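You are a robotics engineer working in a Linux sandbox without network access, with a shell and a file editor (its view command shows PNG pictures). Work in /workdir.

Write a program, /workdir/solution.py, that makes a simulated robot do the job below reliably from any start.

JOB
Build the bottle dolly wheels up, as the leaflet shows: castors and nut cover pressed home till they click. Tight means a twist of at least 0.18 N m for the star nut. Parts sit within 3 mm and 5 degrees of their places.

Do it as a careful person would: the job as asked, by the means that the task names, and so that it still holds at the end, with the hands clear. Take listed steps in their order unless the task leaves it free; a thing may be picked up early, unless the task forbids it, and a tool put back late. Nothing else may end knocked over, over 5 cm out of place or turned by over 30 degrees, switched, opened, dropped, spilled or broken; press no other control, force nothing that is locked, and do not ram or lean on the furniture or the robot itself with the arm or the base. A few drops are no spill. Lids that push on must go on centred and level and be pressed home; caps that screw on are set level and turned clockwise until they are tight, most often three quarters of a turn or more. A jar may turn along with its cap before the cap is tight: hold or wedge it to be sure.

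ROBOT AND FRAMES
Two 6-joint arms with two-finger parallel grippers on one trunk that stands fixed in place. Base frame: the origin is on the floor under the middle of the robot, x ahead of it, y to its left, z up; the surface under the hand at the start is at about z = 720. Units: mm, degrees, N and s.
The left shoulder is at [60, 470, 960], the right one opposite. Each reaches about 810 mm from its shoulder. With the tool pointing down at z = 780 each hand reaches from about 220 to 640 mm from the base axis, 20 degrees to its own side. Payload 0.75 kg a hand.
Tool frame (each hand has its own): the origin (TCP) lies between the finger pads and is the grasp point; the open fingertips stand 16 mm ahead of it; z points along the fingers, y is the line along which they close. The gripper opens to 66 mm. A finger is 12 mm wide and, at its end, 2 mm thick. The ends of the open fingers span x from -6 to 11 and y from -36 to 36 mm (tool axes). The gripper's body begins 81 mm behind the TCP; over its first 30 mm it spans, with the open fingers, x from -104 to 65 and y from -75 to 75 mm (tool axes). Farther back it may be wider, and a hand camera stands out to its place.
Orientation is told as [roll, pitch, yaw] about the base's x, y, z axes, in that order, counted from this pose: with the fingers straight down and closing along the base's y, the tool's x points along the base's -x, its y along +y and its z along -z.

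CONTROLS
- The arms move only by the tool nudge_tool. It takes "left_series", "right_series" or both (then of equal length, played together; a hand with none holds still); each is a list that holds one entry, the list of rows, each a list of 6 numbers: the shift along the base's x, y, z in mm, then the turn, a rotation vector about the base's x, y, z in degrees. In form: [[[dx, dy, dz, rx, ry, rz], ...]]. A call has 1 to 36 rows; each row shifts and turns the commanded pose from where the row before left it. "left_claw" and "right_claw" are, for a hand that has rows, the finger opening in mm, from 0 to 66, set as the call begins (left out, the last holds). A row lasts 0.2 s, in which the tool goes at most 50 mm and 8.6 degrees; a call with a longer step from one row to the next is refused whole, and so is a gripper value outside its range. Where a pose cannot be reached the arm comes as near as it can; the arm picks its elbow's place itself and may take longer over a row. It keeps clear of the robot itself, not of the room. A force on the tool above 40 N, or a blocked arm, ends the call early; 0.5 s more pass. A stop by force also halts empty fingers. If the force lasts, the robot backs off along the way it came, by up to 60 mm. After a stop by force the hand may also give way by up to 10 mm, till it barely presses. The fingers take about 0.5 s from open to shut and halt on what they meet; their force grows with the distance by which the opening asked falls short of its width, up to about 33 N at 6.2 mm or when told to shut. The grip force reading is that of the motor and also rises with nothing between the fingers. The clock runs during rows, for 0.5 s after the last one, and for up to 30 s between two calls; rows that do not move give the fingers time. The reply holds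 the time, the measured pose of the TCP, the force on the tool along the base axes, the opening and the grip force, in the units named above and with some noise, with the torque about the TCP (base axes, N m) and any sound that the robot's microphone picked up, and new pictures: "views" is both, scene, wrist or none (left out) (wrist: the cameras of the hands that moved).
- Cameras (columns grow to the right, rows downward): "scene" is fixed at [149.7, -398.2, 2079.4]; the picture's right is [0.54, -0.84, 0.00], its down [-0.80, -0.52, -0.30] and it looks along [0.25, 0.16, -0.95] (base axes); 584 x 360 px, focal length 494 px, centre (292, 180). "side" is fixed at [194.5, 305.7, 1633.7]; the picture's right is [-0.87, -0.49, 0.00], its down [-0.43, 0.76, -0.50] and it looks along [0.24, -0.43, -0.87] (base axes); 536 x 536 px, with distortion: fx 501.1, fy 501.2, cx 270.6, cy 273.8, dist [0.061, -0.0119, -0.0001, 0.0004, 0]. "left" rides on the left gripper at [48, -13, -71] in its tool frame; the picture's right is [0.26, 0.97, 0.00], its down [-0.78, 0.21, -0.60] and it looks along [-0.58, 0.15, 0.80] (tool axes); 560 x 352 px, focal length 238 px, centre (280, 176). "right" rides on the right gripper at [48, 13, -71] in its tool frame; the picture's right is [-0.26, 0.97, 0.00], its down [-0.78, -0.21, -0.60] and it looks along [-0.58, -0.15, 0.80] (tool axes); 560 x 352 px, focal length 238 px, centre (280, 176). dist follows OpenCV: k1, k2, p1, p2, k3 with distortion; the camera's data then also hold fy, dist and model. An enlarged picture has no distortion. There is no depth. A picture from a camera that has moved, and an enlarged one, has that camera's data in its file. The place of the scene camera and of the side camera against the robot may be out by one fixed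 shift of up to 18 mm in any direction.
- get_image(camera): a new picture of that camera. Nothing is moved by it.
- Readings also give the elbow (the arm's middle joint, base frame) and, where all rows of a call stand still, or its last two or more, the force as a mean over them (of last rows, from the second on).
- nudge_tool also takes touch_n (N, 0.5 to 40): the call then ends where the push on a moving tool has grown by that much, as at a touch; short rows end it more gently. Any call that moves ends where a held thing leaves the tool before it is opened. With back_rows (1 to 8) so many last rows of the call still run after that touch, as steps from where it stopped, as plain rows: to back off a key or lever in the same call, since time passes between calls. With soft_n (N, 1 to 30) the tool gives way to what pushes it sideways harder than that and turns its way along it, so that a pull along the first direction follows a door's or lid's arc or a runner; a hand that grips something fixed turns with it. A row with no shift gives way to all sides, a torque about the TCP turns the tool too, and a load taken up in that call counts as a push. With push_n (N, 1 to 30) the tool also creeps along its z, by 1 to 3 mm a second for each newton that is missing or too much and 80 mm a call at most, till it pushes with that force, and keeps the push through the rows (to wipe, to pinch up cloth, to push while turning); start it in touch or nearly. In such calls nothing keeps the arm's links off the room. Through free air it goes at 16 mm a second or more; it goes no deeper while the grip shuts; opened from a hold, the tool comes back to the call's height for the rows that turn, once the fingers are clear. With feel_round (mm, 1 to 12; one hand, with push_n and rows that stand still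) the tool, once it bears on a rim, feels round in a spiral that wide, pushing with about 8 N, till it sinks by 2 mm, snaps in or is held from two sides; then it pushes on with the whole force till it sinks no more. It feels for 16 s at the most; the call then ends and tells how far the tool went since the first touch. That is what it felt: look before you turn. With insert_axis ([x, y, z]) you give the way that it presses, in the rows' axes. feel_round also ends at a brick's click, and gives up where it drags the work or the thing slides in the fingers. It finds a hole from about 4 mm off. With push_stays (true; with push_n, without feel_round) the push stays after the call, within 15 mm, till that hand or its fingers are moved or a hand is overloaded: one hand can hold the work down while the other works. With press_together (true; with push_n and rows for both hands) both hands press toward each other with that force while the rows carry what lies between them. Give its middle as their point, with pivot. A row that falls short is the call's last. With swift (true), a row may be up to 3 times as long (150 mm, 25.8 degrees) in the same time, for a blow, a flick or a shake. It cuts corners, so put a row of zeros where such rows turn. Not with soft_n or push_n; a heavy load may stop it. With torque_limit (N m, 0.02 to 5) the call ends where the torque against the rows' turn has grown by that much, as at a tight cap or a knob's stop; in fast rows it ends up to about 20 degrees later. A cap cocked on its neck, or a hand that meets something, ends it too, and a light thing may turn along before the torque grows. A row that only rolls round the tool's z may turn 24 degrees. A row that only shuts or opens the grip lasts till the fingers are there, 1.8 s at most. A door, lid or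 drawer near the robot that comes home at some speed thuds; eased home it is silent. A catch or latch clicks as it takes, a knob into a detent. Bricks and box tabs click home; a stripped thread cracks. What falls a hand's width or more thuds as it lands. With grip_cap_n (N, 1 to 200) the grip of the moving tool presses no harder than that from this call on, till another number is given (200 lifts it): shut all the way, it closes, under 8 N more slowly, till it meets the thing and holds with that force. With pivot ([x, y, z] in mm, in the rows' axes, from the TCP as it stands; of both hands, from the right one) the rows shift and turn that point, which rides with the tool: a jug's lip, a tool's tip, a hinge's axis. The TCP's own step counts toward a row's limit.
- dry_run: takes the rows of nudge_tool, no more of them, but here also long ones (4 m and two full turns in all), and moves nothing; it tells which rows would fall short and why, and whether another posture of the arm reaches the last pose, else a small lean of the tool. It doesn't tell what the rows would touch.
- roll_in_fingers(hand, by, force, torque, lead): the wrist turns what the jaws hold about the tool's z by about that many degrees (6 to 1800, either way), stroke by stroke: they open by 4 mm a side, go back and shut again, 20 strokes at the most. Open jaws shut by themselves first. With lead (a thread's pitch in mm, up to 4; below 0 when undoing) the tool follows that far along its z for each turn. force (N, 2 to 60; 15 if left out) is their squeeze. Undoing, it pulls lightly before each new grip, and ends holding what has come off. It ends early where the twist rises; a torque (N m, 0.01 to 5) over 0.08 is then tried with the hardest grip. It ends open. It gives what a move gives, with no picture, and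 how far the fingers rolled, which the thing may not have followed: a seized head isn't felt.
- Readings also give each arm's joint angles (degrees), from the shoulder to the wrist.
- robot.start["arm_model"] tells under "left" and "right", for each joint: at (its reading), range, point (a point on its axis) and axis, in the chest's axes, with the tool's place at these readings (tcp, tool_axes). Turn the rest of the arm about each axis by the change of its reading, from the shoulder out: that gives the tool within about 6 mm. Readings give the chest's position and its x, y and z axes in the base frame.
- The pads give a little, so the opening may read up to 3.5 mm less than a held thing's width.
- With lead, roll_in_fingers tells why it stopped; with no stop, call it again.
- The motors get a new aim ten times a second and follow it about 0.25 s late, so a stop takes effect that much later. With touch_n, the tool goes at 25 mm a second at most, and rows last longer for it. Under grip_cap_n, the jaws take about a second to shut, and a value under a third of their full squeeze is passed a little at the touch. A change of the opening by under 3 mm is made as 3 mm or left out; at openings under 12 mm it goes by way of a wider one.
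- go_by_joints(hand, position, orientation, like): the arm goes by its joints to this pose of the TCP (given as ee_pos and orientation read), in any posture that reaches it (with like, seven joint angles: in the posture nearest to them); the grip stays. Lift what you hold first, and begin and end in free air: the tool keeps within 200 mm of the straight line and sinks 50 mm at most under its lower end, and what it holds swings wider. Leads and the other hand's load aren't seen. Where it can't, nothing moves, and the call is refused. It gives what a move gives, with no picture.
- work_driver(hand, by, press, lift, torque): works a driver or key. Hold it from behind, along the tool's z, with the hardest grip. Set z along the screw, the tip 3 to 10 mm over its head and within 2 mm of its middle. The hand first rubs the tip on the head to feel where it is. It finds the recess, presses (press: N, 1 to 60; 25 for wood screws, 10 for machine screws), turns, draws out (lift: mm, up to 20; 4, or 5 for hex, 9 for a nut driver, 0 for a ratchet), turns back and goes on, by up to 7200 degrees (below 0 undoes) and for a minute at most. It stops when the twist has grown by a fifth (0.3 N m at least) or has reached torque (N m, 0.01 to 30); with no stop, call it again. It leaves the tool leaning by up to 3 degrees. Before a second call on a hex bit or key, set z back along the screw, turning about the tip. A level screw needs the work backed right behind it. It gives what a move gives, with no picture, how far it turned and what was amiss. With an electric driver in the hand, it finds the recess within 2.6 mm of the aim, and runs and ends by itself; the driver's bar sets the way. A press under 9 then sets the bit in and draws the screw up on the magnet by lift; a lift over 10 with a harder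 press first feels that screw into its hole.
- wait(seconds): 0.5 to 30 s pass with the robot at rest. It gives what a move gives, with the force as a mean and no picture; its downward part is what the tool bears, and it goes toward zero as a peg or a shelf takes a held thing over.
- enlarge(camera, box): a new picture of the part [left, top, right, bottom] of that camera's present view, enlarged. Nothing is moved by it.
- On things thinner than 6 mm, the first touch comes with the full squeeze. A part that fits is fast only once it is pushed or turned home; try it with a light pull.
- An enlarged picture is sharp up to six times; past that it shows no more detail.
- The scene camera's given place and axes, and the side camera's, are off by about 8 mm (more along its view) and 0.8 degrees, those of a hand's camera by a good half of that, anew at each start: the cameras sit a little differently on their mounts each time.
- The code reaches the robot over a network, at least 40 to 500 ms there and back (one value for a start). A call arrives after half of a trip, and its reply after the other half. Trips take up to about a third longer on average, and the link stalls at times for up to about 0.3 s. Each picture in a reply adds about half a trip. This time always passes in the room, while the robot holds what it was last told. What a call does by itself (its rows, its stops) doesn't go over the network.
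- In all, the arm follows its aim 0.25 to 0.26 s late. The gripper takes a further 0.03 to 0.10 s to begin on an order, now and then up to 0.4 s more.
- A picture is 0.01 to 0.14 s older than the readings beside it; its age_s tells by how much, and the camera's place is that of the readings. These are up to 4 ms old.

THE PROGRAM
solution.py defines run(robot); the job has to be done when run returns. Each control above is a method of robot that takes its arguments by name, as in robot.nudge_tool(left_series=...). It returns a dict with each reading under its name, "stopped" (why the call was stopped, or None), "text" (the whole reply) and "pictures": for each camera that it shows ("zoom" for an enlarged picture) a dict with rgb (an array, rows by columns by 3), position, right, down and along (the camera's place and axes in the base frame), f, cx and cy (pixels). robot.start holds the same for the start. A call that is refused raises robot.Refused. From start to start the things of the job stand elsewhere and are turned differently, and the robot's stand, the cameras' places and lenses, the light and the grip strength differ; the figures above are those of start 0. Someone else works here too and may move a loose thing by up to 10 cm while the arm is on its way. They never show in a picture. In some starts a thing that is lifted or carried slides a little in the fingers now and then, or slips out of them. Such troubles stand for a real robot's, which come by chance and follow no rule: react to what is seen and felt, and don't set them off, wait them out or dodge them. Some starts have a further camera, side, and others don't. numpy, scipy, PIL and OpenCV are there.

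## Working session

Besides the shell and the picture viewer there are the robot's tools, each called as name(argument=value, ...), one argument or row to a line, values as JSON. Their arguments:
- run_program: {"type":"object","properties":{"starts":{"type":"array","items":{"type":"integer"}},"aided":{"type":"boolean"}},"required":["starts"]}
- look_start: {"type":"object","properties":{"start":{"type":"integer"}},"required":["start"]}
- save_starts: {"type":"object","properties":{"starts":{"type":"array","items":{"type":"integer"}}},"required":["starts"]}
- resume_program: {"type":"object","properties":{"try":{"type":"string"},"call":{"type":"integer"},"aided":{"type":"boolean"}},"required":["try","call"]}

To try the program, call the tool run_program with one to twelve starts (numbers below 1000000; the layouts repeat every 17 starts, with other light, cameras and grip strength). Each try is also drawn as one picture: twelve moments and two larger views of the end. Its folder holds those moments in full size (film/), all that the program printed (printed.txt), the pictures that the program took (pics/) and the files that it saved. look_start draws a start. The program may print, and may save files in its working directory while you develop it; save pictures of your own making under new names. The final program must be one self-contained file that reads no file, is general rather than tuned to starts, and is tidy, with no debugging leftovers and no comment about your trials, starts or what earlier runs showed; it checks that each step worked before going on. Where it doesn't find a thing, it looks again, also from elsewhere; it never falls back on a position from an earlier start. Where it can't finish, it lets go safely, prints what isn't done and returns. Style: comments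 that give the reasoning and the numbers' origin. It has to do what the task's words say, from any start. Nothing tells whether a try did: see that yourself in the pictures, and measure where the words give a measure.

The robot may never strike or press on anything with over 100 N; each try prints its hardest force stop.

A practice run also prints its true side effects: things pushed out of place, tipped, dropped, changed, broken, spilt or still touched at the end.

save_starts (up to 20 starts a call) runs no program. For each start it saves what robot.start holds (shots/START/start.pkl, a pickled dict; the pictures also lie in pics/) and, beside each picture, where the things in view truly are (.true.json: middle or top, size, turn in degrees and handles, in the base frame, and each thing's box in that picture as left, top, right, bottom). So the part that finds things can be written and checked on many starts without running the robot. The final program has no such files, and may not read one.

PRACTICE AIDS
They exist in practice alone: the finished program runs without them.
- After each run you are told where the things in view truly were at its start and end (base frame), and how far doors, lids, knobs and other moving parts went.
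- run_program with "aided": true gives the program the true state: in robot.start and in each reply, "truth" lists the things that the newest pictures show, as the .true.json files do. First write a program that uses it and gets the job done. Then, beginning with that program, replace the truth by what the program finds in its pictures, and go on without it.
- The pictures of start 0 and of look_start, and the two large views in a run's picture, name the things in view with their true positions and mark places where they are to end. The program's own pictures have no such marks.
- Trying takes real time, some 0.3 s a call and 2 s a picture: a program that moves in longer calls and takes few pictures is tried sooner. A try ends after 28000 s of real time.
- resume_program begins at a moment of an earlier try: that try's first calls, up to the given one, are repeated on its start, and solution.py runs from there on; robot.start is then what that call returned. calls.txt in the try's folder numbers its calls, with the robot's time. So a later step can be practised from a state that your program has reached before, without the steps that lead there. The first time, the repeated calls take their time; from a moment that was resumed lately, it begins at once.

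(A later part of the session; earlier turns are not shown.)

run_program(
  starts=[3,8,9,10,11,12],
  aided=true,
)

```text
start 3: the program ran to its end; ended at 463 s after 290 calls; force stops 0; side effects: wd arm4 is still touched; picture: runs/025_start3/film.png
truly, at the start (base frame, mm): dolly hub middle [405.0, -58.0, 745.0], turned 77.0 degrees; dolly arm middle [285.0, 234.0, 736.0], turned -86.0 degrees; dolly arm middle [341.0, 238.0, 736.0], turned -86.0 degrees; dolly arm middle [397.0, 242.0, 736.0], turned -86.0 degrees; dolly arm middle [452.0, 247.0, 736.0], turned -86.0 degrees; dolly arm middle [508.0, 251.0, 736.0], turned -86.0 degrees; clamp plate middle [309.0, -308.0, 731.0], turned -8.0 degrees; star nut middle [295.0, -405.0, 734.0], turned -90.0 degrees; nut cover middle [365.0, -405.0, 729.0], turned -90.0 degrees; castor middle [394.0, -324.0, 738.0], turned -34.0 degrees; castor middle [593.0, -304.0, 735.0], turned 114.0 degrees; castor middle [328.0, -495.0, 734.0], turned 141.0 degrees; castor middle [563.0, -226.0, 736.0], turned 137.0 degrees; castor middle [541.0, -418.0, 755.0], turned 154.0 degrees; first castor wheel middle [387.0, -347.0, 738.0], turned to 0.0 degrees (shut 0.0, open 360.0); castor tray middle [405.0, -345.0, 732.0], turned -90.0 degrees
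truly, at the end (base frame, mm): dolly hub middle [361.0, -21.0, 745.0], turned 18.0 degrees; dolly arm middle [285.0, 234.0, 736.0], turned -86.0 degrees; dolly arm middle [341.0, 238.0, 736.0], turned -86.0 degrees; dolly arm middle [397.0, 242.0, 736.0], turned -86.0 degrees; dolly arm middle [452.0, 247.0, 736.0], turned -86.0 degrees; dolly arm middle [338.0, 62.0, 769.0], turned 107.0 degrees; clamp plate middle [309.0, -308.0, 731.0], turned -8.0 degrees; star nut middle [295.0, -405.0, 734.0], turned -90.0 degrees; nut cover middle [365.0, -405.0, 729.0], turned -90.0 degrees; castor middle [394.0, -324.0, 738.0], turned -34.0 degrees; castor middle [593.0, -304.0, 735.0], turned 114.0 degrees; castor middle [328.0, -495.0, 734.0], turned 141.0 degrees; castor middle [563.0, -226.0, 736.0], turned 137.0 degrees; castor middle [541.0, -418.0, 755.0], turned 154.0 degrees; dolly arm tray middle [397.0, 244.0, 726.0], turned -86.0 degrees; fourth castor wheel middle [573.0, -204.0, 735.0], turned to 3.1 degrees (shut 0.0, open 360.0)
truly, parts that move: first castor wheel turns from 0 (shut) to 360 (open) degrees: 0 at the start, 0 to 0 on the way, 0 at the end; third castor wheel turns from 0 (shut) to 360 (open) degrees: -4.2 at the start, -4.2 to -4.2 on the way, -4.2 at the end; fourth castor wheel turns from 0 (shut) to 360 (open) degrees: 3.1 at the start, 3.1 to 3.1 on the way, 3.1 at the end; second castor wheel turns from 0 (shut) to 360 (open) degrees: 23.4 at the start, 23.4 to 23.4 on the way, 23.4 at the end

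start 8: the program ran to its end; ended at 506 s after 283 calls; force stops 0; side effects: wd arm1 is still touched; picture: runs/025_start8/film.png
truly, at the start (base frame, mm): dolly hub middle [383.0, -90.0, 745.0], turned 98.0 degrees; dolly arm middle [333.0, 319.0, 736.0], turned -108.0 degrees; dolly arm middle [386.0, 302.0, 736.0], turned -108.0 degrees; dolly arm middle [439.0, 285.0, 736.0], turned -108.0 degrees; dolly arm middle [493.0, 268.0, 736.0], turned -108.0 degrees; dolly arm middle [546.0, 250.0, 736.0], turned -108.0 degrees; clamp plate middle [332.0, -311.0, 731.0], turned -91.0 degrees; star nut middle [296.0, -411.0, 734.0], turned -91.0 degrees; nut cover middle [394.0, -424.0, 729.0], turned 103.0 degrees; castor middle [445.0, -290.0, 755.0], turned -1.0 degrees; castor middle [445.0, -352.0, 755.0], turned -1.0 degrees; castor middle [444.0, -414.0, 755.0], turned -1.0 degrees; castor middle [544.0, -273.0, 755.0], turned -176.0 degrees; castor middle [514.0, -384.0, 755.0], turned -1.0 degrees; second castor wheel middle [452.0, -353.0, 778.0], turned to 0.0 degrees (shut 0.0, open 360.0); third castor wheel middle [451.0, -415.0, 778.0], turned to 0.0 degrees (shut 0.0, open 360.0)
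truly, at the end (base frame, mm): dolly hub middle [363.0, 15.0, 745.0], turned 50.0 degrees; dolly arm middle [333.0, 319.0, 736.0], turned -108.0 degrees; dolly arm middle [295.0, 70.0, 770.0], turned 141.0 degrees; dolly arm middle [439.0, 285.0, 736.0], turned -108.0 degrees; dolly arm middle [493.0, 268.0, 736.0], turned -108.0 degrees; dolly arm middle [546.0, 250.0, 736.0], turned -108.0 degrees; clamp plate middle [332.0, -311.0, 731.0], turned -91.0 degrees; star nut middle [296.0, -411.0, 734.0], turned -91.0 degrees; nut cover middle [394.0, -424.0, 729.0], turned 103.0 degrees; castor middle [445.0, -290.0, 755.0], turned -1.0 degrees; castor middle [445.0, -352.0, 755.0], turned -1.0 degrees; castor middle [444.0, -414.0, 755.0], turned -1.0 degrees; castor middle [544.0, -273.0, 755.0], turned -176.0 degrees; castor middle [514.0, -384.0, 755.0], turned -1.0 degrees; dolly arm tray middle [440.0, 286.0, 726.0], turned -108.0 degrees; first castor wheel middle [453.0, -291.0, 778.0], turned to 0.0 degrees (shut 0.0, open 360.0)
truly, parts that move: second castor wheel turns from 0 (shut) to 360 (open) degrees: 0 at the start, 0 to 0 on the way, 0 at the end; third castor wheel turns from 0 (shut) to 360 (open) degrees: 0 at the start, 0 to 0 on the way, 0 at the end; first castor wheel turns from 0 (shut) to 360 (open) degrees: 0 at the start, 0 to 0 on the way, 0 at the end; fourth castor wheel turns from 0 (shut) to 360 (open) degrees: 0.3 at the start, 0.3 to 0.3 on the way, 0.3 at the end

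start 9: the program ran to its end; ended at 187 s after 121 calls; force stops 0; side effects: wd arm1 is still touched; wd arm1 does not stay where it was left; picture: runs/025_start9/film.png
truly, at the start (base frame, mm): dolly hub middle [562.0, -89.0, 745.0], turned -49.0 degrees; dolly arm middle [428.0, 228.0, 736.0], turned -84.0 degrees; dolly arm middle [484.0, 234.0, 736.0], turned -84.0 degrees; dolly arm middle [540.0, 239.0, 736.0], turned -84.0 degrees; dolly arm middle [595.0, 245.0, 736.0], turned -84.0 degrees; dolly arm middle [651.0, 250.0, 736.0], turned -84.0 degrees; clamp plate middle [430.0, -319.0, 731.0], turned -95.0 degrees; star nut middle [383.0, -429.0, 734.0], turned -16.0 degrees; nut cover middle [457.0, -437.0, 729.0], turned 34.0 degrees; castor middle [544.0, -307.0, 755.0], turned -5.0 degrees; castor middle [539.0, -369.0, 755.0], turned -5.0 degrees; castor middle [534.0, -430.0, 755.0], turned -5.0 degrees; castor middle [660.0, -312.0, 747.0], turned 178.0 degrees; castor middle [606.0, -406.0, 755.0], turned -5.0 degrees; second castor wheel middle [546.0, -369.0, 778.0], turned to 0.0 degrees (shut 0.0, open 360.0); third castor wheel middle [541.0, -431.0, 778.0], turned to 0.0 degrees (shut 0.0, open 360.0)
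truly, at the end (base frame, mm): dolly hub middle [464.0, -70.0, 745.0], turned -108.0 degrees; dolly arm middle [428.0, 228.0, 736.0], turned -84.0 degrees; dolly arm middle [476.0, -13.0, 830.0], turned -70.0 degrees; dolly arm middle [540.0, 239.0, 736.0], turned -84.0 degrees; dolly arm middle [595.0, 245.0, 736.0], turned -84.0 degrees; dolly arm middle [651.0, 250.0, 736.0], turned -84.0 degrees; clamp plate middle [430.0, -319.0, 731.0], turned -95.0 degrees; star nut middle [383.0, -429.0, 734.0], turned -16.0 degrees; nut cover middle [457.0, -437.0, 729.0], turned 34.0 degrees; castor middle [544.0, -307.0, 755.0], turned -5.0 degrees; castor middle [539.0, -369.0, 755.0], turned -5.0 degrees; castor middle [534.0, -430.0, 755.0], turned -5.0 degrees; castor middle [660.0, -312.0, 747.0], turned 178.0 degrees; castor middle [606.0, -406.0, 755.0], turned -5.0 degrees; dolly arm tray middle [539.0, 241.0, 726.0], turned -84.0 degrees; first castor wheel middle [552.0, -308.0, 778.0], turned to -0.0 degrees (shut 0.0, open 360.0)
truly, parts that move: second castor wheel turns from 0 (shut) to 360 (open) degrees: 0 at the start, 0 to 0 on the way, 0 at the end; third castor wheel turns from 0 (shut) to 360 (open) degrees: 0 at the start, 0 to 0 on the way, 0 at the end; first castor wheel turns from 0 (shut) to 360 (open) degrees: -0 at the start, -0 to -0 on the way, -0 at the end; fourth castor wheel turns from 0 (shut) to 360 (open) degrees: -7 at the start, -7 to -7 on the way, -7 at the end
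gave up lost track of the hub

start 10: the program ran to its end; ended at 250 s after 164 calls; force stops 0; side effects: wd arm1 is still touched; picture: runs/025_start10/film.png
truly, at the start (base frame, mm): dolly hub middle [444.0, -104.0, 745.0], turned 32.0 degrees; dolly arm middle [381.0, 135.0, 736.0], turned -81.0 degrees; dolly arm middle [436.0, 143.0, 736.0], turned -81.0 degrees; dolly arm middle [492.0, 152.0, 736.0], turned -81.0 degrees; dolly arm middle [547.0, 160.0, 736.0], turned -81.0 degrees; dolly arm middle [602.0, 169.0, 736.0], turned -81.0 degrees; clamp plate middle [380.0, -405.0, 731.0], turned -90.0 degrees; star nut middle [345.0, -505.0, 734.0], turned -90.0 degrees; nut cover middle [413.0, -492.0, 729.0], turned 71.0 degrees; castor middle [493.0, -383.0, 755.0], turned 0.0 degrees; castor middle [424.0, -309.0, 734.0], turned -113.0 degrees; castor middle [489.0, -586.0, 734.0], turned 52.0 degrees; castor middle [654.0, -367.0, 734.0], turned 13.0 degrees; castor middle [563.0, -476.0, 755.0], turned 0.0 degrees; right pink door pivot pin middle [558.0, 550.0, 866.0], slid to -0.0 (shut 0.0, open 8.0); right pink door handle screw middle [591.0, 533.0, 884.0], turned to 0.0 degrees (shut 0.0, open 720.0)
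truly, at the end (base frame, mm): dolly hub middle [426.0, -133.0, 745.0], turned -29.0 degrees; dolly arm middle [381.0, 135.0, 736.0], turned -81.0 degrees; dolly arm middle [420.0, -69.0, 792.0], turned -57.0 degrees; dolly arm middle [492.0, 152.0, 736.0], turned -81.0 degrees; dolly arm middle [547.0, 160.0, 736.0], turned -81.0 degrees; dolly arm middle [602.0, 169.0, 736.0], turned -81.0 degrees; clamp plate middle [380.0, -405.0, 731.0], turned -90.0 degrees; star nut middle [345.0, -505.0, 734.0], turned -90.0 degrees; nut cover middle [413.0, -492.0, 729.0], turned 71.0 degrees; castor middle [493.0, -383.0, 755.0], turned 0.0 degrees; castor middle [424.0, -309.0, 734.0], turned -113.0 degrees; castor middle [489.0, -586.0, 734.0], turned 52.0 degrees; castor middle [654.0, -367.0, 734.0], turned 13.0 degrees; castor middle [563.0, -476.0, 755.0], turned 0.0 degrees; second castor wheel middle [401.0, -307.0, 734.0], turned to 0.0 degrees (shut 0.0, open 360.0); dolly arm tray middle [491.0, 153.0, 726.0], turned -81.0 degrees
truly, parts that move: right pink door pivot pin slides from 0 (shut) to 8 (open) mm: -0 at the start, -0 to -0 on the way, -0 at the end; right pink door handle screw turns from 0 (shut) to 720 (open) degrees: 0 at the start, 0 to 0 on the way, 0 at the end; second castor wheel turns from 0 (shut) to 360 (open) degrees: 0 at the start, 0 to 0 on the way, 0 at the end; first castor wheel turns from 0 (shut) to 360 (open) degrees: 0 at the start, 0 to 0 on the way, 0 at the end
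gave up lost track of the hub

start 11: the program ran to its end; ended at 302 s after 190 calls; force stops 0; side effects: wd arm2 is still touched; picture: runs/025_start11/film.png
truly, at the start (base frame, mm): dolly hub middle [529.0, 5.0, 745.0], turned -128.0 degrees; dolly arm middle [400.0, 242.0, 736.0], turned -91.0 degrees; dolly arm middle [456.0, 241.0, 736.0], turned -91.0 degrees; dolly arm middle [512.0, 240.0, 736.0], turned -91.0 degrees; dolly arm middle [568.0, 239.0, 736.0], turned -91.0 degrees; dolly arm middle [624.0, 239.0, 736.0], turned -91.0 degrees; clamp plate middle [397.0, -300.0, 731.0], turned -90.0 degrees; star nut middle [363.0, -401.0, 734.0], turned -90.0 degrees; nut cover middle [433.0, -400.0, 729.0], turned -90.0 degrees; castor middle [509.0, -277.0, 755.0], turned 0.0 degrees; castor middle [510.0, -339.0, 755.0], turned 0.0 degrees; castor middle [510.0, -401.0, 755.0], turned 0.0 degrees; castor middle [580.0, -308.0, 755.0], turned 0.0 degrees; castor middle [638.0, -365.0, 739.0], turned 18.0 degrees; second castor wheel middle [517.0, -339.0, 778.0], turned to 0.0 degrees (shut 0.0, open 360.0); third castor wheel middle [518.0, -401.0, 778.0], turned to -0.0 degrees (shut 0.0, open 360.0)
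truly, at the end (base frame, mm): dolly hub middle [441.0, -49.0, 745.0], turned 171.0 degrees; dolly arm middle [400.0, 242.0, 736.0], turned -91.0 degrees; dolly arm middle [456.0, 241.0, 736.0], turned -91.0 degrees; dolly arm middle [458.0, 0.0, 814.0], turned -103.0 degrees; dolly arm middle [568.0, 239.0, 736.0], turned -91.0 degrees; dolly arm middle [624.0, 239.0, 736.0], turned -91.0 degrees; clamp plate middle [397.0, -300.0, 731.0], turned -90.0 degrees; star nut middle [363.0, -401.0, 734.0], turned -90.0 degrees; nut cover middle [433.0, -400.0, 729.0], turned -90.0 degrees; castor middle [509.0, -277.0, 755.0], turned 0.0 degrees; castor middle [510.0, -339.0, 755.0], turned 0.0 degrees; castor middle [510.0, -401.0, 755.0], turned 0.0 degrees; castor middle [580.0, -308.0, 755.0], turned 0.0 degrees; castor middle [638.0, -365.0, 739.0], turned 18.0 degrees; dolly arm tray middle [512.0, 242.0, 726.0], turned -91.0 degrees; first castor wheel middle [517.0, -277.0, 778.0], turned to 0.0 degrees (shut 0.0, open 360.0)
truly, parts that move: second castor wheel turns from 0 (shut) to 360 (open) degrees: 0 at the start, 0 to 0 on the way, 0 at the end; third castor wheel turns from 0 (shut) to 360 (open) degrees: -0 at the start, -0 to -0 on the way, -0 at the end; first castor wheel turns from 0 (shut) to 360 (open) degrees: 0 at the start, 0 to 0 on the way, 0 at the end; fourth castor wheel turns from 0 (shut) to 360 (open) degrees: 0 at the start, 0 to 0 on the way, 0 at the end
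gave up lost track of the hub

start 12: the program ran to its end; ended at 519 s after 295 calls; force stops 0; side effects: wd arm4 is still touched; picture: runs/025_start12/film.png
truly, at the start (base frame, mm): dolly hub middle [290.0, -71.0, 745.0], turned -131.0 degrees; dolly arm middle [229.0, 232.0, 736.0], turned -106.0 degrees; dolly arm middle [282.0, 217.0, 736.0], turned -106.0 degrees; dolly arm middle [336.0, 201.0, 736.0], turned -106.0 degrees; dolly arm middle [390.0, 185.0, 736.0], turned -106.0 degrees; dolly arm middle [444.0, 170.0, 736.0], turned -106.0 degrees; clamp plate middle [234.0, -345.0, 731.0], turned -3.0 degrees; star nut middle [195.0, -455.0, 734.0], turned -90.0 degrees; nut cover middle [271.0, -430.0, 729.0], turned -60.0 degrees; castor middle [343.0, -333.0, 755.0], turned 0.0 degrees; castor middle [477.0, -456.0, 737.0], turned 157.0 degrees; castor middle [343.0, -457.0, 755.0], turned 0.0 degrees; castor middle [451.0, -307.0, 745.0], turned -50.0 degrees; castor middle [413.0, -426.0, 755.0], turned 0.0 degrees; fifth castor wheel middle [420.0, -426.0, 778.0], turned to -0.0 degrees (shut 0.0, open 360.0); third castor wheel middle [350.0, -457.0, 778.0], turned to -0.0 degrees (shut 0.0, open 360.0)
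truly, at the end (base frame, mm): dolly hub middle [365.0, -62.0, 745.0], turned 166.0 degrees; dolly arm middle [229.0, 232.0, 736.0], turned -106.0 degrees; dolly arm middle [282.0, 217.0, 736.0], turned -106.0 degrees; dolly arm middle [336.0, 201.0, 736.0], turned -106.0 degrees; dolly arm middle [390.0, 185.0, 736.0], turned -106.0 degrees; dolly arm middle [335.0, 14.0, 766.0], turned 113.0 degrees; clamp plate middle [234.0, -345.0, 731.0], turned -3.0 degrees; star nut middle [195.0, -455.0, 734.0], turned -90.0 degrees; nut cover middle [271.0, -430.0, 729.0], turned -60.0 degrees; castor middle [343.0, -333.0, 755.0], turned 0.0 degrees; castor middle [477.0, -456.0, 737.0], turned 157.0 degrees; castor middle [343.0, -457.0, 755.0], turned 0.0 degrees; castor middle [451.0, -307.0, 745.0], turned -50.0 degrees; castor middle [413.0, -426.0, 755.0], turned 0.0 degrees; dolly arm tray middle [337.0, 202.0, 726.0], turned -106.0 degrees; first castor wheel middle [350.0, -333.0, 778.0], turned to -0.0 degrees (shut 0.0, open 360.0)
truly, parts that move: fifth castor wheel turns from 0 (shut) to 360 (open) degrees: -0 at the start, -0 to -0 on the way, -0 at the end; third castor wheel turns from 0 (shut) to 360 (open) degrees: -0 at the start, -0 to -0 on the way, -0 at the end; first castor wheel turns from 0 (shut) to 360 (open) degrees: -0 at the start, -0 to -0 on the way, -0 at the end; fourth castor wheel turns from 0 (shut) to 360 (open) degrees: -5.3 at the start, -5.3 to -5.3 on the way, -5.3 at the end
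```

```bash
cd /workdir; for s in 3 8 9 10 11 12; do echo == $s; grep -E "STEP|MOVED|SETBACK" runs/025_start$s/dev.log | sed 's/  */ /g' | cut -c1-150; done
```

```text
== 3
[25 51] STEP calibrate 66s cpu 3s
[58 51] STEP take_stock 56s cpu 18s
[79 101] STEP site_hub 45s cpu 1s
[104 154] STEP calibrate 69s cpu 3s
[115 169] STEP fetch 22s cpu 0s
[119 175] MOVED [ 1.82 0.03 0.36 -0.01 -0.2 0.06] hold [ 0.78 -0.22 1.51]
[152 228] MOVED [-3.65 5.91 0.1 -0.01 -0.02 0.51] hold [ 1.32 -2.08 0.98]
[189 291] MOVED [-1.19 0.73 0.08 -0.02 -0. 0.22] hold [ 1.07 -2.98 0.74]
[225 350] MOVED [-3.35 7.47 0.16 0. -0.01 0.03] hold [ 1.62 -4.5 0.62]
[259 406] MOVED [-1.6 5.48 -0.29 -0.02 -0. 0.03] hold [ 1.54 -6.88 0.55]
== 8
[25 55] STEP calibrate 66s cpu 3s
[57 70] STEP take_stock 57s cpu 13s
[77 114] STEP site_hub 43s cpu 1s
[101 171] STEP calibrate 73s cpu 3s
[111 187] STEP fetch 22s cpu 1s
[115 191] MOVED [0.02 0.43 0.44 0.05 0.37 0. ] hold [-0.43 -0.77 0.61]
[152 261] MOVED [-1. 6.41 0.17 0.09 -0.05 -0.42] hold [-0.07 -2.49 0.25]
[184 318] MOVED [-3.77 6.76 -0.03 -0.06 0.06 -0.69] hold [ 0.08 -3.84 0.14]
[220 386] MOVED [-0.81 5.39 -0.01 -0.11 0.2 -1.01] hold [ 0.12 -6.18 0.13]
[252 444] MOVED [ 1.14 1.86 -0.12 -0.05 -0.05 -0.2 ] hold [ 0.3 -8.11 0.01]
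== 9
[25 51] STEP calibrate 66s cpu 3s
[57 64] STEP take_stock 54s cpu 13s
[77 110] STEP site_hub 48s cpu 1s
[101 157] STEP calibrate 64s cpu 3s
[111 172] STEP fetch 22s cpu 1s
[121 187] SETBACK lost track of the hub
== 10
[26 48] STEP calibrate 63s cpu 3s
[54 48] STEP take_stock 50s cpu 16s
[77 102] STEP site_hub 54s cpu 1s
[101 148] STEP calibrate 60s cpu 3s
[112 166] STEP fetch 25s cpu 0s
[123 181] MOVED [ 1.49 0.55 -0.03 -0.21 -0.27 0.14] hold [-0.26 11.96 0.51]
[164 250] SETBACK lost track of the hub
== 11
[25 49] STEP calibrate 65s cpu 3s
[52 49] STEP take_stock 38s cpu 11s
[73 100] STEP site_hub 56s cpu 1s
[97 147] STEP calibrate 60s cpu 3s
[109 164] STEP fetch 24s cpu 0s
[113 170] MOVED [ 2.38 1.3 0.14 0.1 -0.07 0.26] hold [ 1.32 4.64 -0.15]
[149 232] MOVED [-2.33 7.31 0.27 0.06 0.01 -0.89] hold [ 0.79 2.18 -0.13]
[190 301] SETBACK lost track of the hub
== 12
[25 60] STEP calibrate 79s cpu 4s
[58 75] STEP take_stock 55s cpu 13s
[81 124] STEP site_hub 60s cpu 1s
[105 175] STEP calibrate 67s cpu 3s
[117 195] STEP fetch 28s cpu 1s
[121 200] MOVED [ 3.34 3.73 0.95 -0.02 -0.91 0.58] hold [ 0.79 -0.23 0.26]
[156 262] MOVED [-1.78 5.9 -0.5 0.01 -0.18 -0.4 ] hold [ 1.4 -3.53 -0.24]
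[189 319] MOVED [-3.06 7.38 1.13 0.17 0.04 0. ] hold [ 1.59 -7.88 -0.22]
[227 390] MOVED [-1.63 6.41 -1.14 0.07 -0.08 -0.32] hold [ 1.75 -9.09 -0.23]
[265 460] MOVED [ 1.67 5.95 0.37 -0.1 -0.2 -2.09] hold [ 1.66 -13.34 -0.21]
```

```bash
cd /workdir; cat > dev/t11.py <<'E'
import sys,numpy as np,glob
for f in sorted(glob.glob('/workdir/runs/%s*/dev.log'%sys.argv[1])):
    print(f); k=0
    for l in open(f):
        if 'MOVED' in l: k=0; print()
        if 'PECK' in l:
            v=np.array(l.split('PECK')[1].split(),float); k+=1
            if k<=int(sys.argv[2]): print('%s(%.1f %.1f)>%.1f'%('*' if v[5]<16.6 else ' ',v[0],v[1],v[5]),end=' ')
E
python3 dev/t11.py 025 5; echo; for s in 9 10 11; do grep fit# runs/025_start$s/dev.log | tail -13 | head -6 | sed 's/  */ /g'; done
```

```text
/workdir/runs/025_start10/dev.log

*(3.3 -0.5)>15.1  (2.9 1.2)>21.6  (-2.3 -1.6)>19.1  (-1.1 -0.8)>20.6  (-3.4 0.2)>21.0 /workdir/runs/025_start11/dev.log

*(2.6 1.0)>15.5  (1.4 2.4)>18.6  (-3.5 -0.4)>20.4  (-2.1 0.0)>20.5  (-3.4 0.9)>20.1 
 (1.3 -1.3)>20.4  (-3.2 -3.2)>20.5  (-2.4 -2.0)>20.4  (-1.2 -1.5)>20.2 *(-2.7 0.7)>14.3 /workdir/runs/025_start12/dev.log

 (2.2 -0.4)>21.0  (2.0 2.3)>17.3  (-1.3 -0.8)>21.1  (-2.7 -0.7)>20.8  (-2.0 0.4)>20.7 
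 (0.2 -1.6)>20.9  (-4.5 -1.8)>20.8  (-1.6 -0.8)>20.9  (1.7 -0.9)>20.7  (-3.0 1.2)>18.7 
 (-2.2 0.3)>19.6  (1.6 -2.3)>19.7  (2.9 -2.4)>19.7  (4.9 -0.6)>19.6  (-2.7 -1.0)>19.5 
 (-3.3 -0.7)>20.9 *(1.4 -0.6)>13.2  (-3.2 -2.0)>17.9 *(0.3 -1.9)>16.5 *(0.4 -2.2)>16.4 
 (-3.6 0.1)>18.9  (-2.5 -0.5)>18.4 *(0.7 0.7)>14.2  (-2.0 -0.3)>20.1  (-1.3 1.4)>17.8 /workdir/runs/025_start3/dev.log

*(1.3 0.8)>14.9  (3.1 2.4)>20.5  (-1.5 -1.2)>22.1  (-1.8 -0.0)>22.1  (-2.4 -0.5)>22.0 
 (-0.9 -0.9)>22.3  (-4.1 -2.6)>22.6  (-0.3 -0.7)>22.3  (1.4 -0.4)>22.0  (-1.5 1.3)>20.2 
 (-1.4 -0.9)>22.1  (2.7 -1.2)>22.1  (3.7 -1.2)>22.2  (1.7 -0.0)>22.3  (-0.4 -0.6)>21.9 
 (-3.3 -1.3)>22.0 *(1.7 -0.0)>13.6  (-1.7 -1.8)>21.7  (-0.2 -2.8)>21.7  (2.6 -1.8)>21.4 
 (-3.5 -0.0)>20.0  (-2.1 -3.2)>22.1  (-1.0 0.3)>19.9  (-3.7 -1.1)>21.6 *(0.4 1.3)>15.5 /workdir/runs/025_start8/dev.log

*(0.6 0.4)>15.7  (3.7 1.6)>21.5  (-2.3 -1.6)>19.1  (-0.4 0.3)>21.2  (-2.4 0.8)>21.7 
*(3.3 -1.2)>16.1  (-1.0 -0.1)>21.7  (2.1 -0.3)>21.3  (2.5 0.2)>21.3  (2.8 2.6)>21.4 
 (-1.9 3.0)>21.3 *(0.0 -2.7)>14.7  (1.8 -2.2)>21.0  (4.5 -0.7)>20.9  (0.9 0.4)>20.7 
 (-3.7 2.5)>21.4  (-0.9 0.5)>18.8  (-5.5 2.0)>21.2  (-1.9 -0.5)>18.6  (-1.4 -1.2)>18.3 
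 (-2.7 1.9)>21.2  (-2.4 -0.6)>18.9 *(3.1 -0.8)>14.8  (-0.9 -0.5)>18.5  (1.1 -0.7)>18.1 /workdir/runs/025_start9/dev.log

[103 163] fit#48 arm e0.80 c0.99 s0.81 [478.3 232.7 736.7] yaw -84.5 tilt 2.2 px/mm 2.6
[106 165] fit#49 arm e0.81 c0.99 s0.68 [478.2 232.9 735.9] yaw -84.6 tilt 2.3 px/mm 3.0
[111 172] fit#50 arm e0.78 c0.99 s0.61 [475.5 234.3 772.8] yaw -84.1 tilt 2.5 px/mm 3.5
[113 178] fit#51 arm e0.78 c0.99 s0.61 [440. 0.8 816.1] yaw 125.6 tilt 0.7 px/mm 3.5
[114 178] fit#52 hub e0.00 c0.00 s0.00 [ 0. 0. 25.5] yaw 0.0 tilt 0.0 px/mm 1.0
[114 178] fit#53 hub e0.23 c0.83 s0.28 [449. -64.8 743.4] yaw 7.6 tilt 1.1 px/mm 2.3
[122 181] fit#71 hub e0.76 c0.92 s0.40 [ 434.8 -141.1 745.2] yaw -9.8 tilt 0.3 px/mm 3.3
[123 181] fit#72 m_hub e0.77 c0.91 s0.40 [ 434.5 -140.9 745.3] yaw -9.9 tilt 0.3 px/mm 3.6
[154 239] fit#73 arm e0.70 c0.99 s0.72 [375.2 -75.8 764.7] yaw 133.4 tilt 4.5 px/mm 2.9
[156 241] fit#74 arm e0.72 c0.99 s0.83 [311.9 -80.5 789.8] yaw 133.7 tilt 0.8 px/mm 2.8
[157 241] fit#75 hub e0.00 c0.00 s0.00 [ 0. 0. 25.5] yaw 0.0 tilt 0.0 px/mm 1.7
[157 241] fit#76 hub e0.00 c0.00 s0.00 [ 0. 0. 25.5] yaw 0.0 tilt 0.0 px/mm 1.7
[148 232] fit#54 hub e0.77 c0.69 s0.26 [445.7 -60.4 746.2] yaw 45.1 tilt 0.2 px/mm 3.1
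[149 232] fit#55 m_hub e0.77 c0.63 s0.27 [445.8 -60.6 746.1] yaw 45.0 tilt 0.2 px/mm 3.4
[180 291] fit#56 arm e0.76 c0.98 s0.60 [409. 13.3 768.6] yaw 116.9 tilt 1.6 px/mm 3.4
[182 292] fit#57 arm e0.78 c0.98 s0.60 [336. 56.6 791.6] yaw 116.9 tilt 1.5 px/mm 3.4
[183 292] fit#58 hub e0.00 c0.00 s0.00 [ 0. 0. 25.5] yaw 0.0 tilt 0.0 px/mm 1.2
[183 292] fit#59 hub e0.25 c0.67 s0.32 [451.9 -83.2 739.9] yaw 35.9 tilt 1.0 px/mm 2.8
```

```bash
cd /workdir; python3 - <<'E'
import cv2,glob,numpy as np
F=[glob.glob('runs/025_start%d/fits/%03d_*'%a)[0] for a in((9,51),(9,53),(10,72),(10,75),(11,55),(11,58))]
I=[cv2.imread(f) for f in F]
cv2.imwrite('view/a.png',np.vstack([np.hstack(I[:3]),np.hstack(I[3:])]))
E
```

```text
(no output)
```

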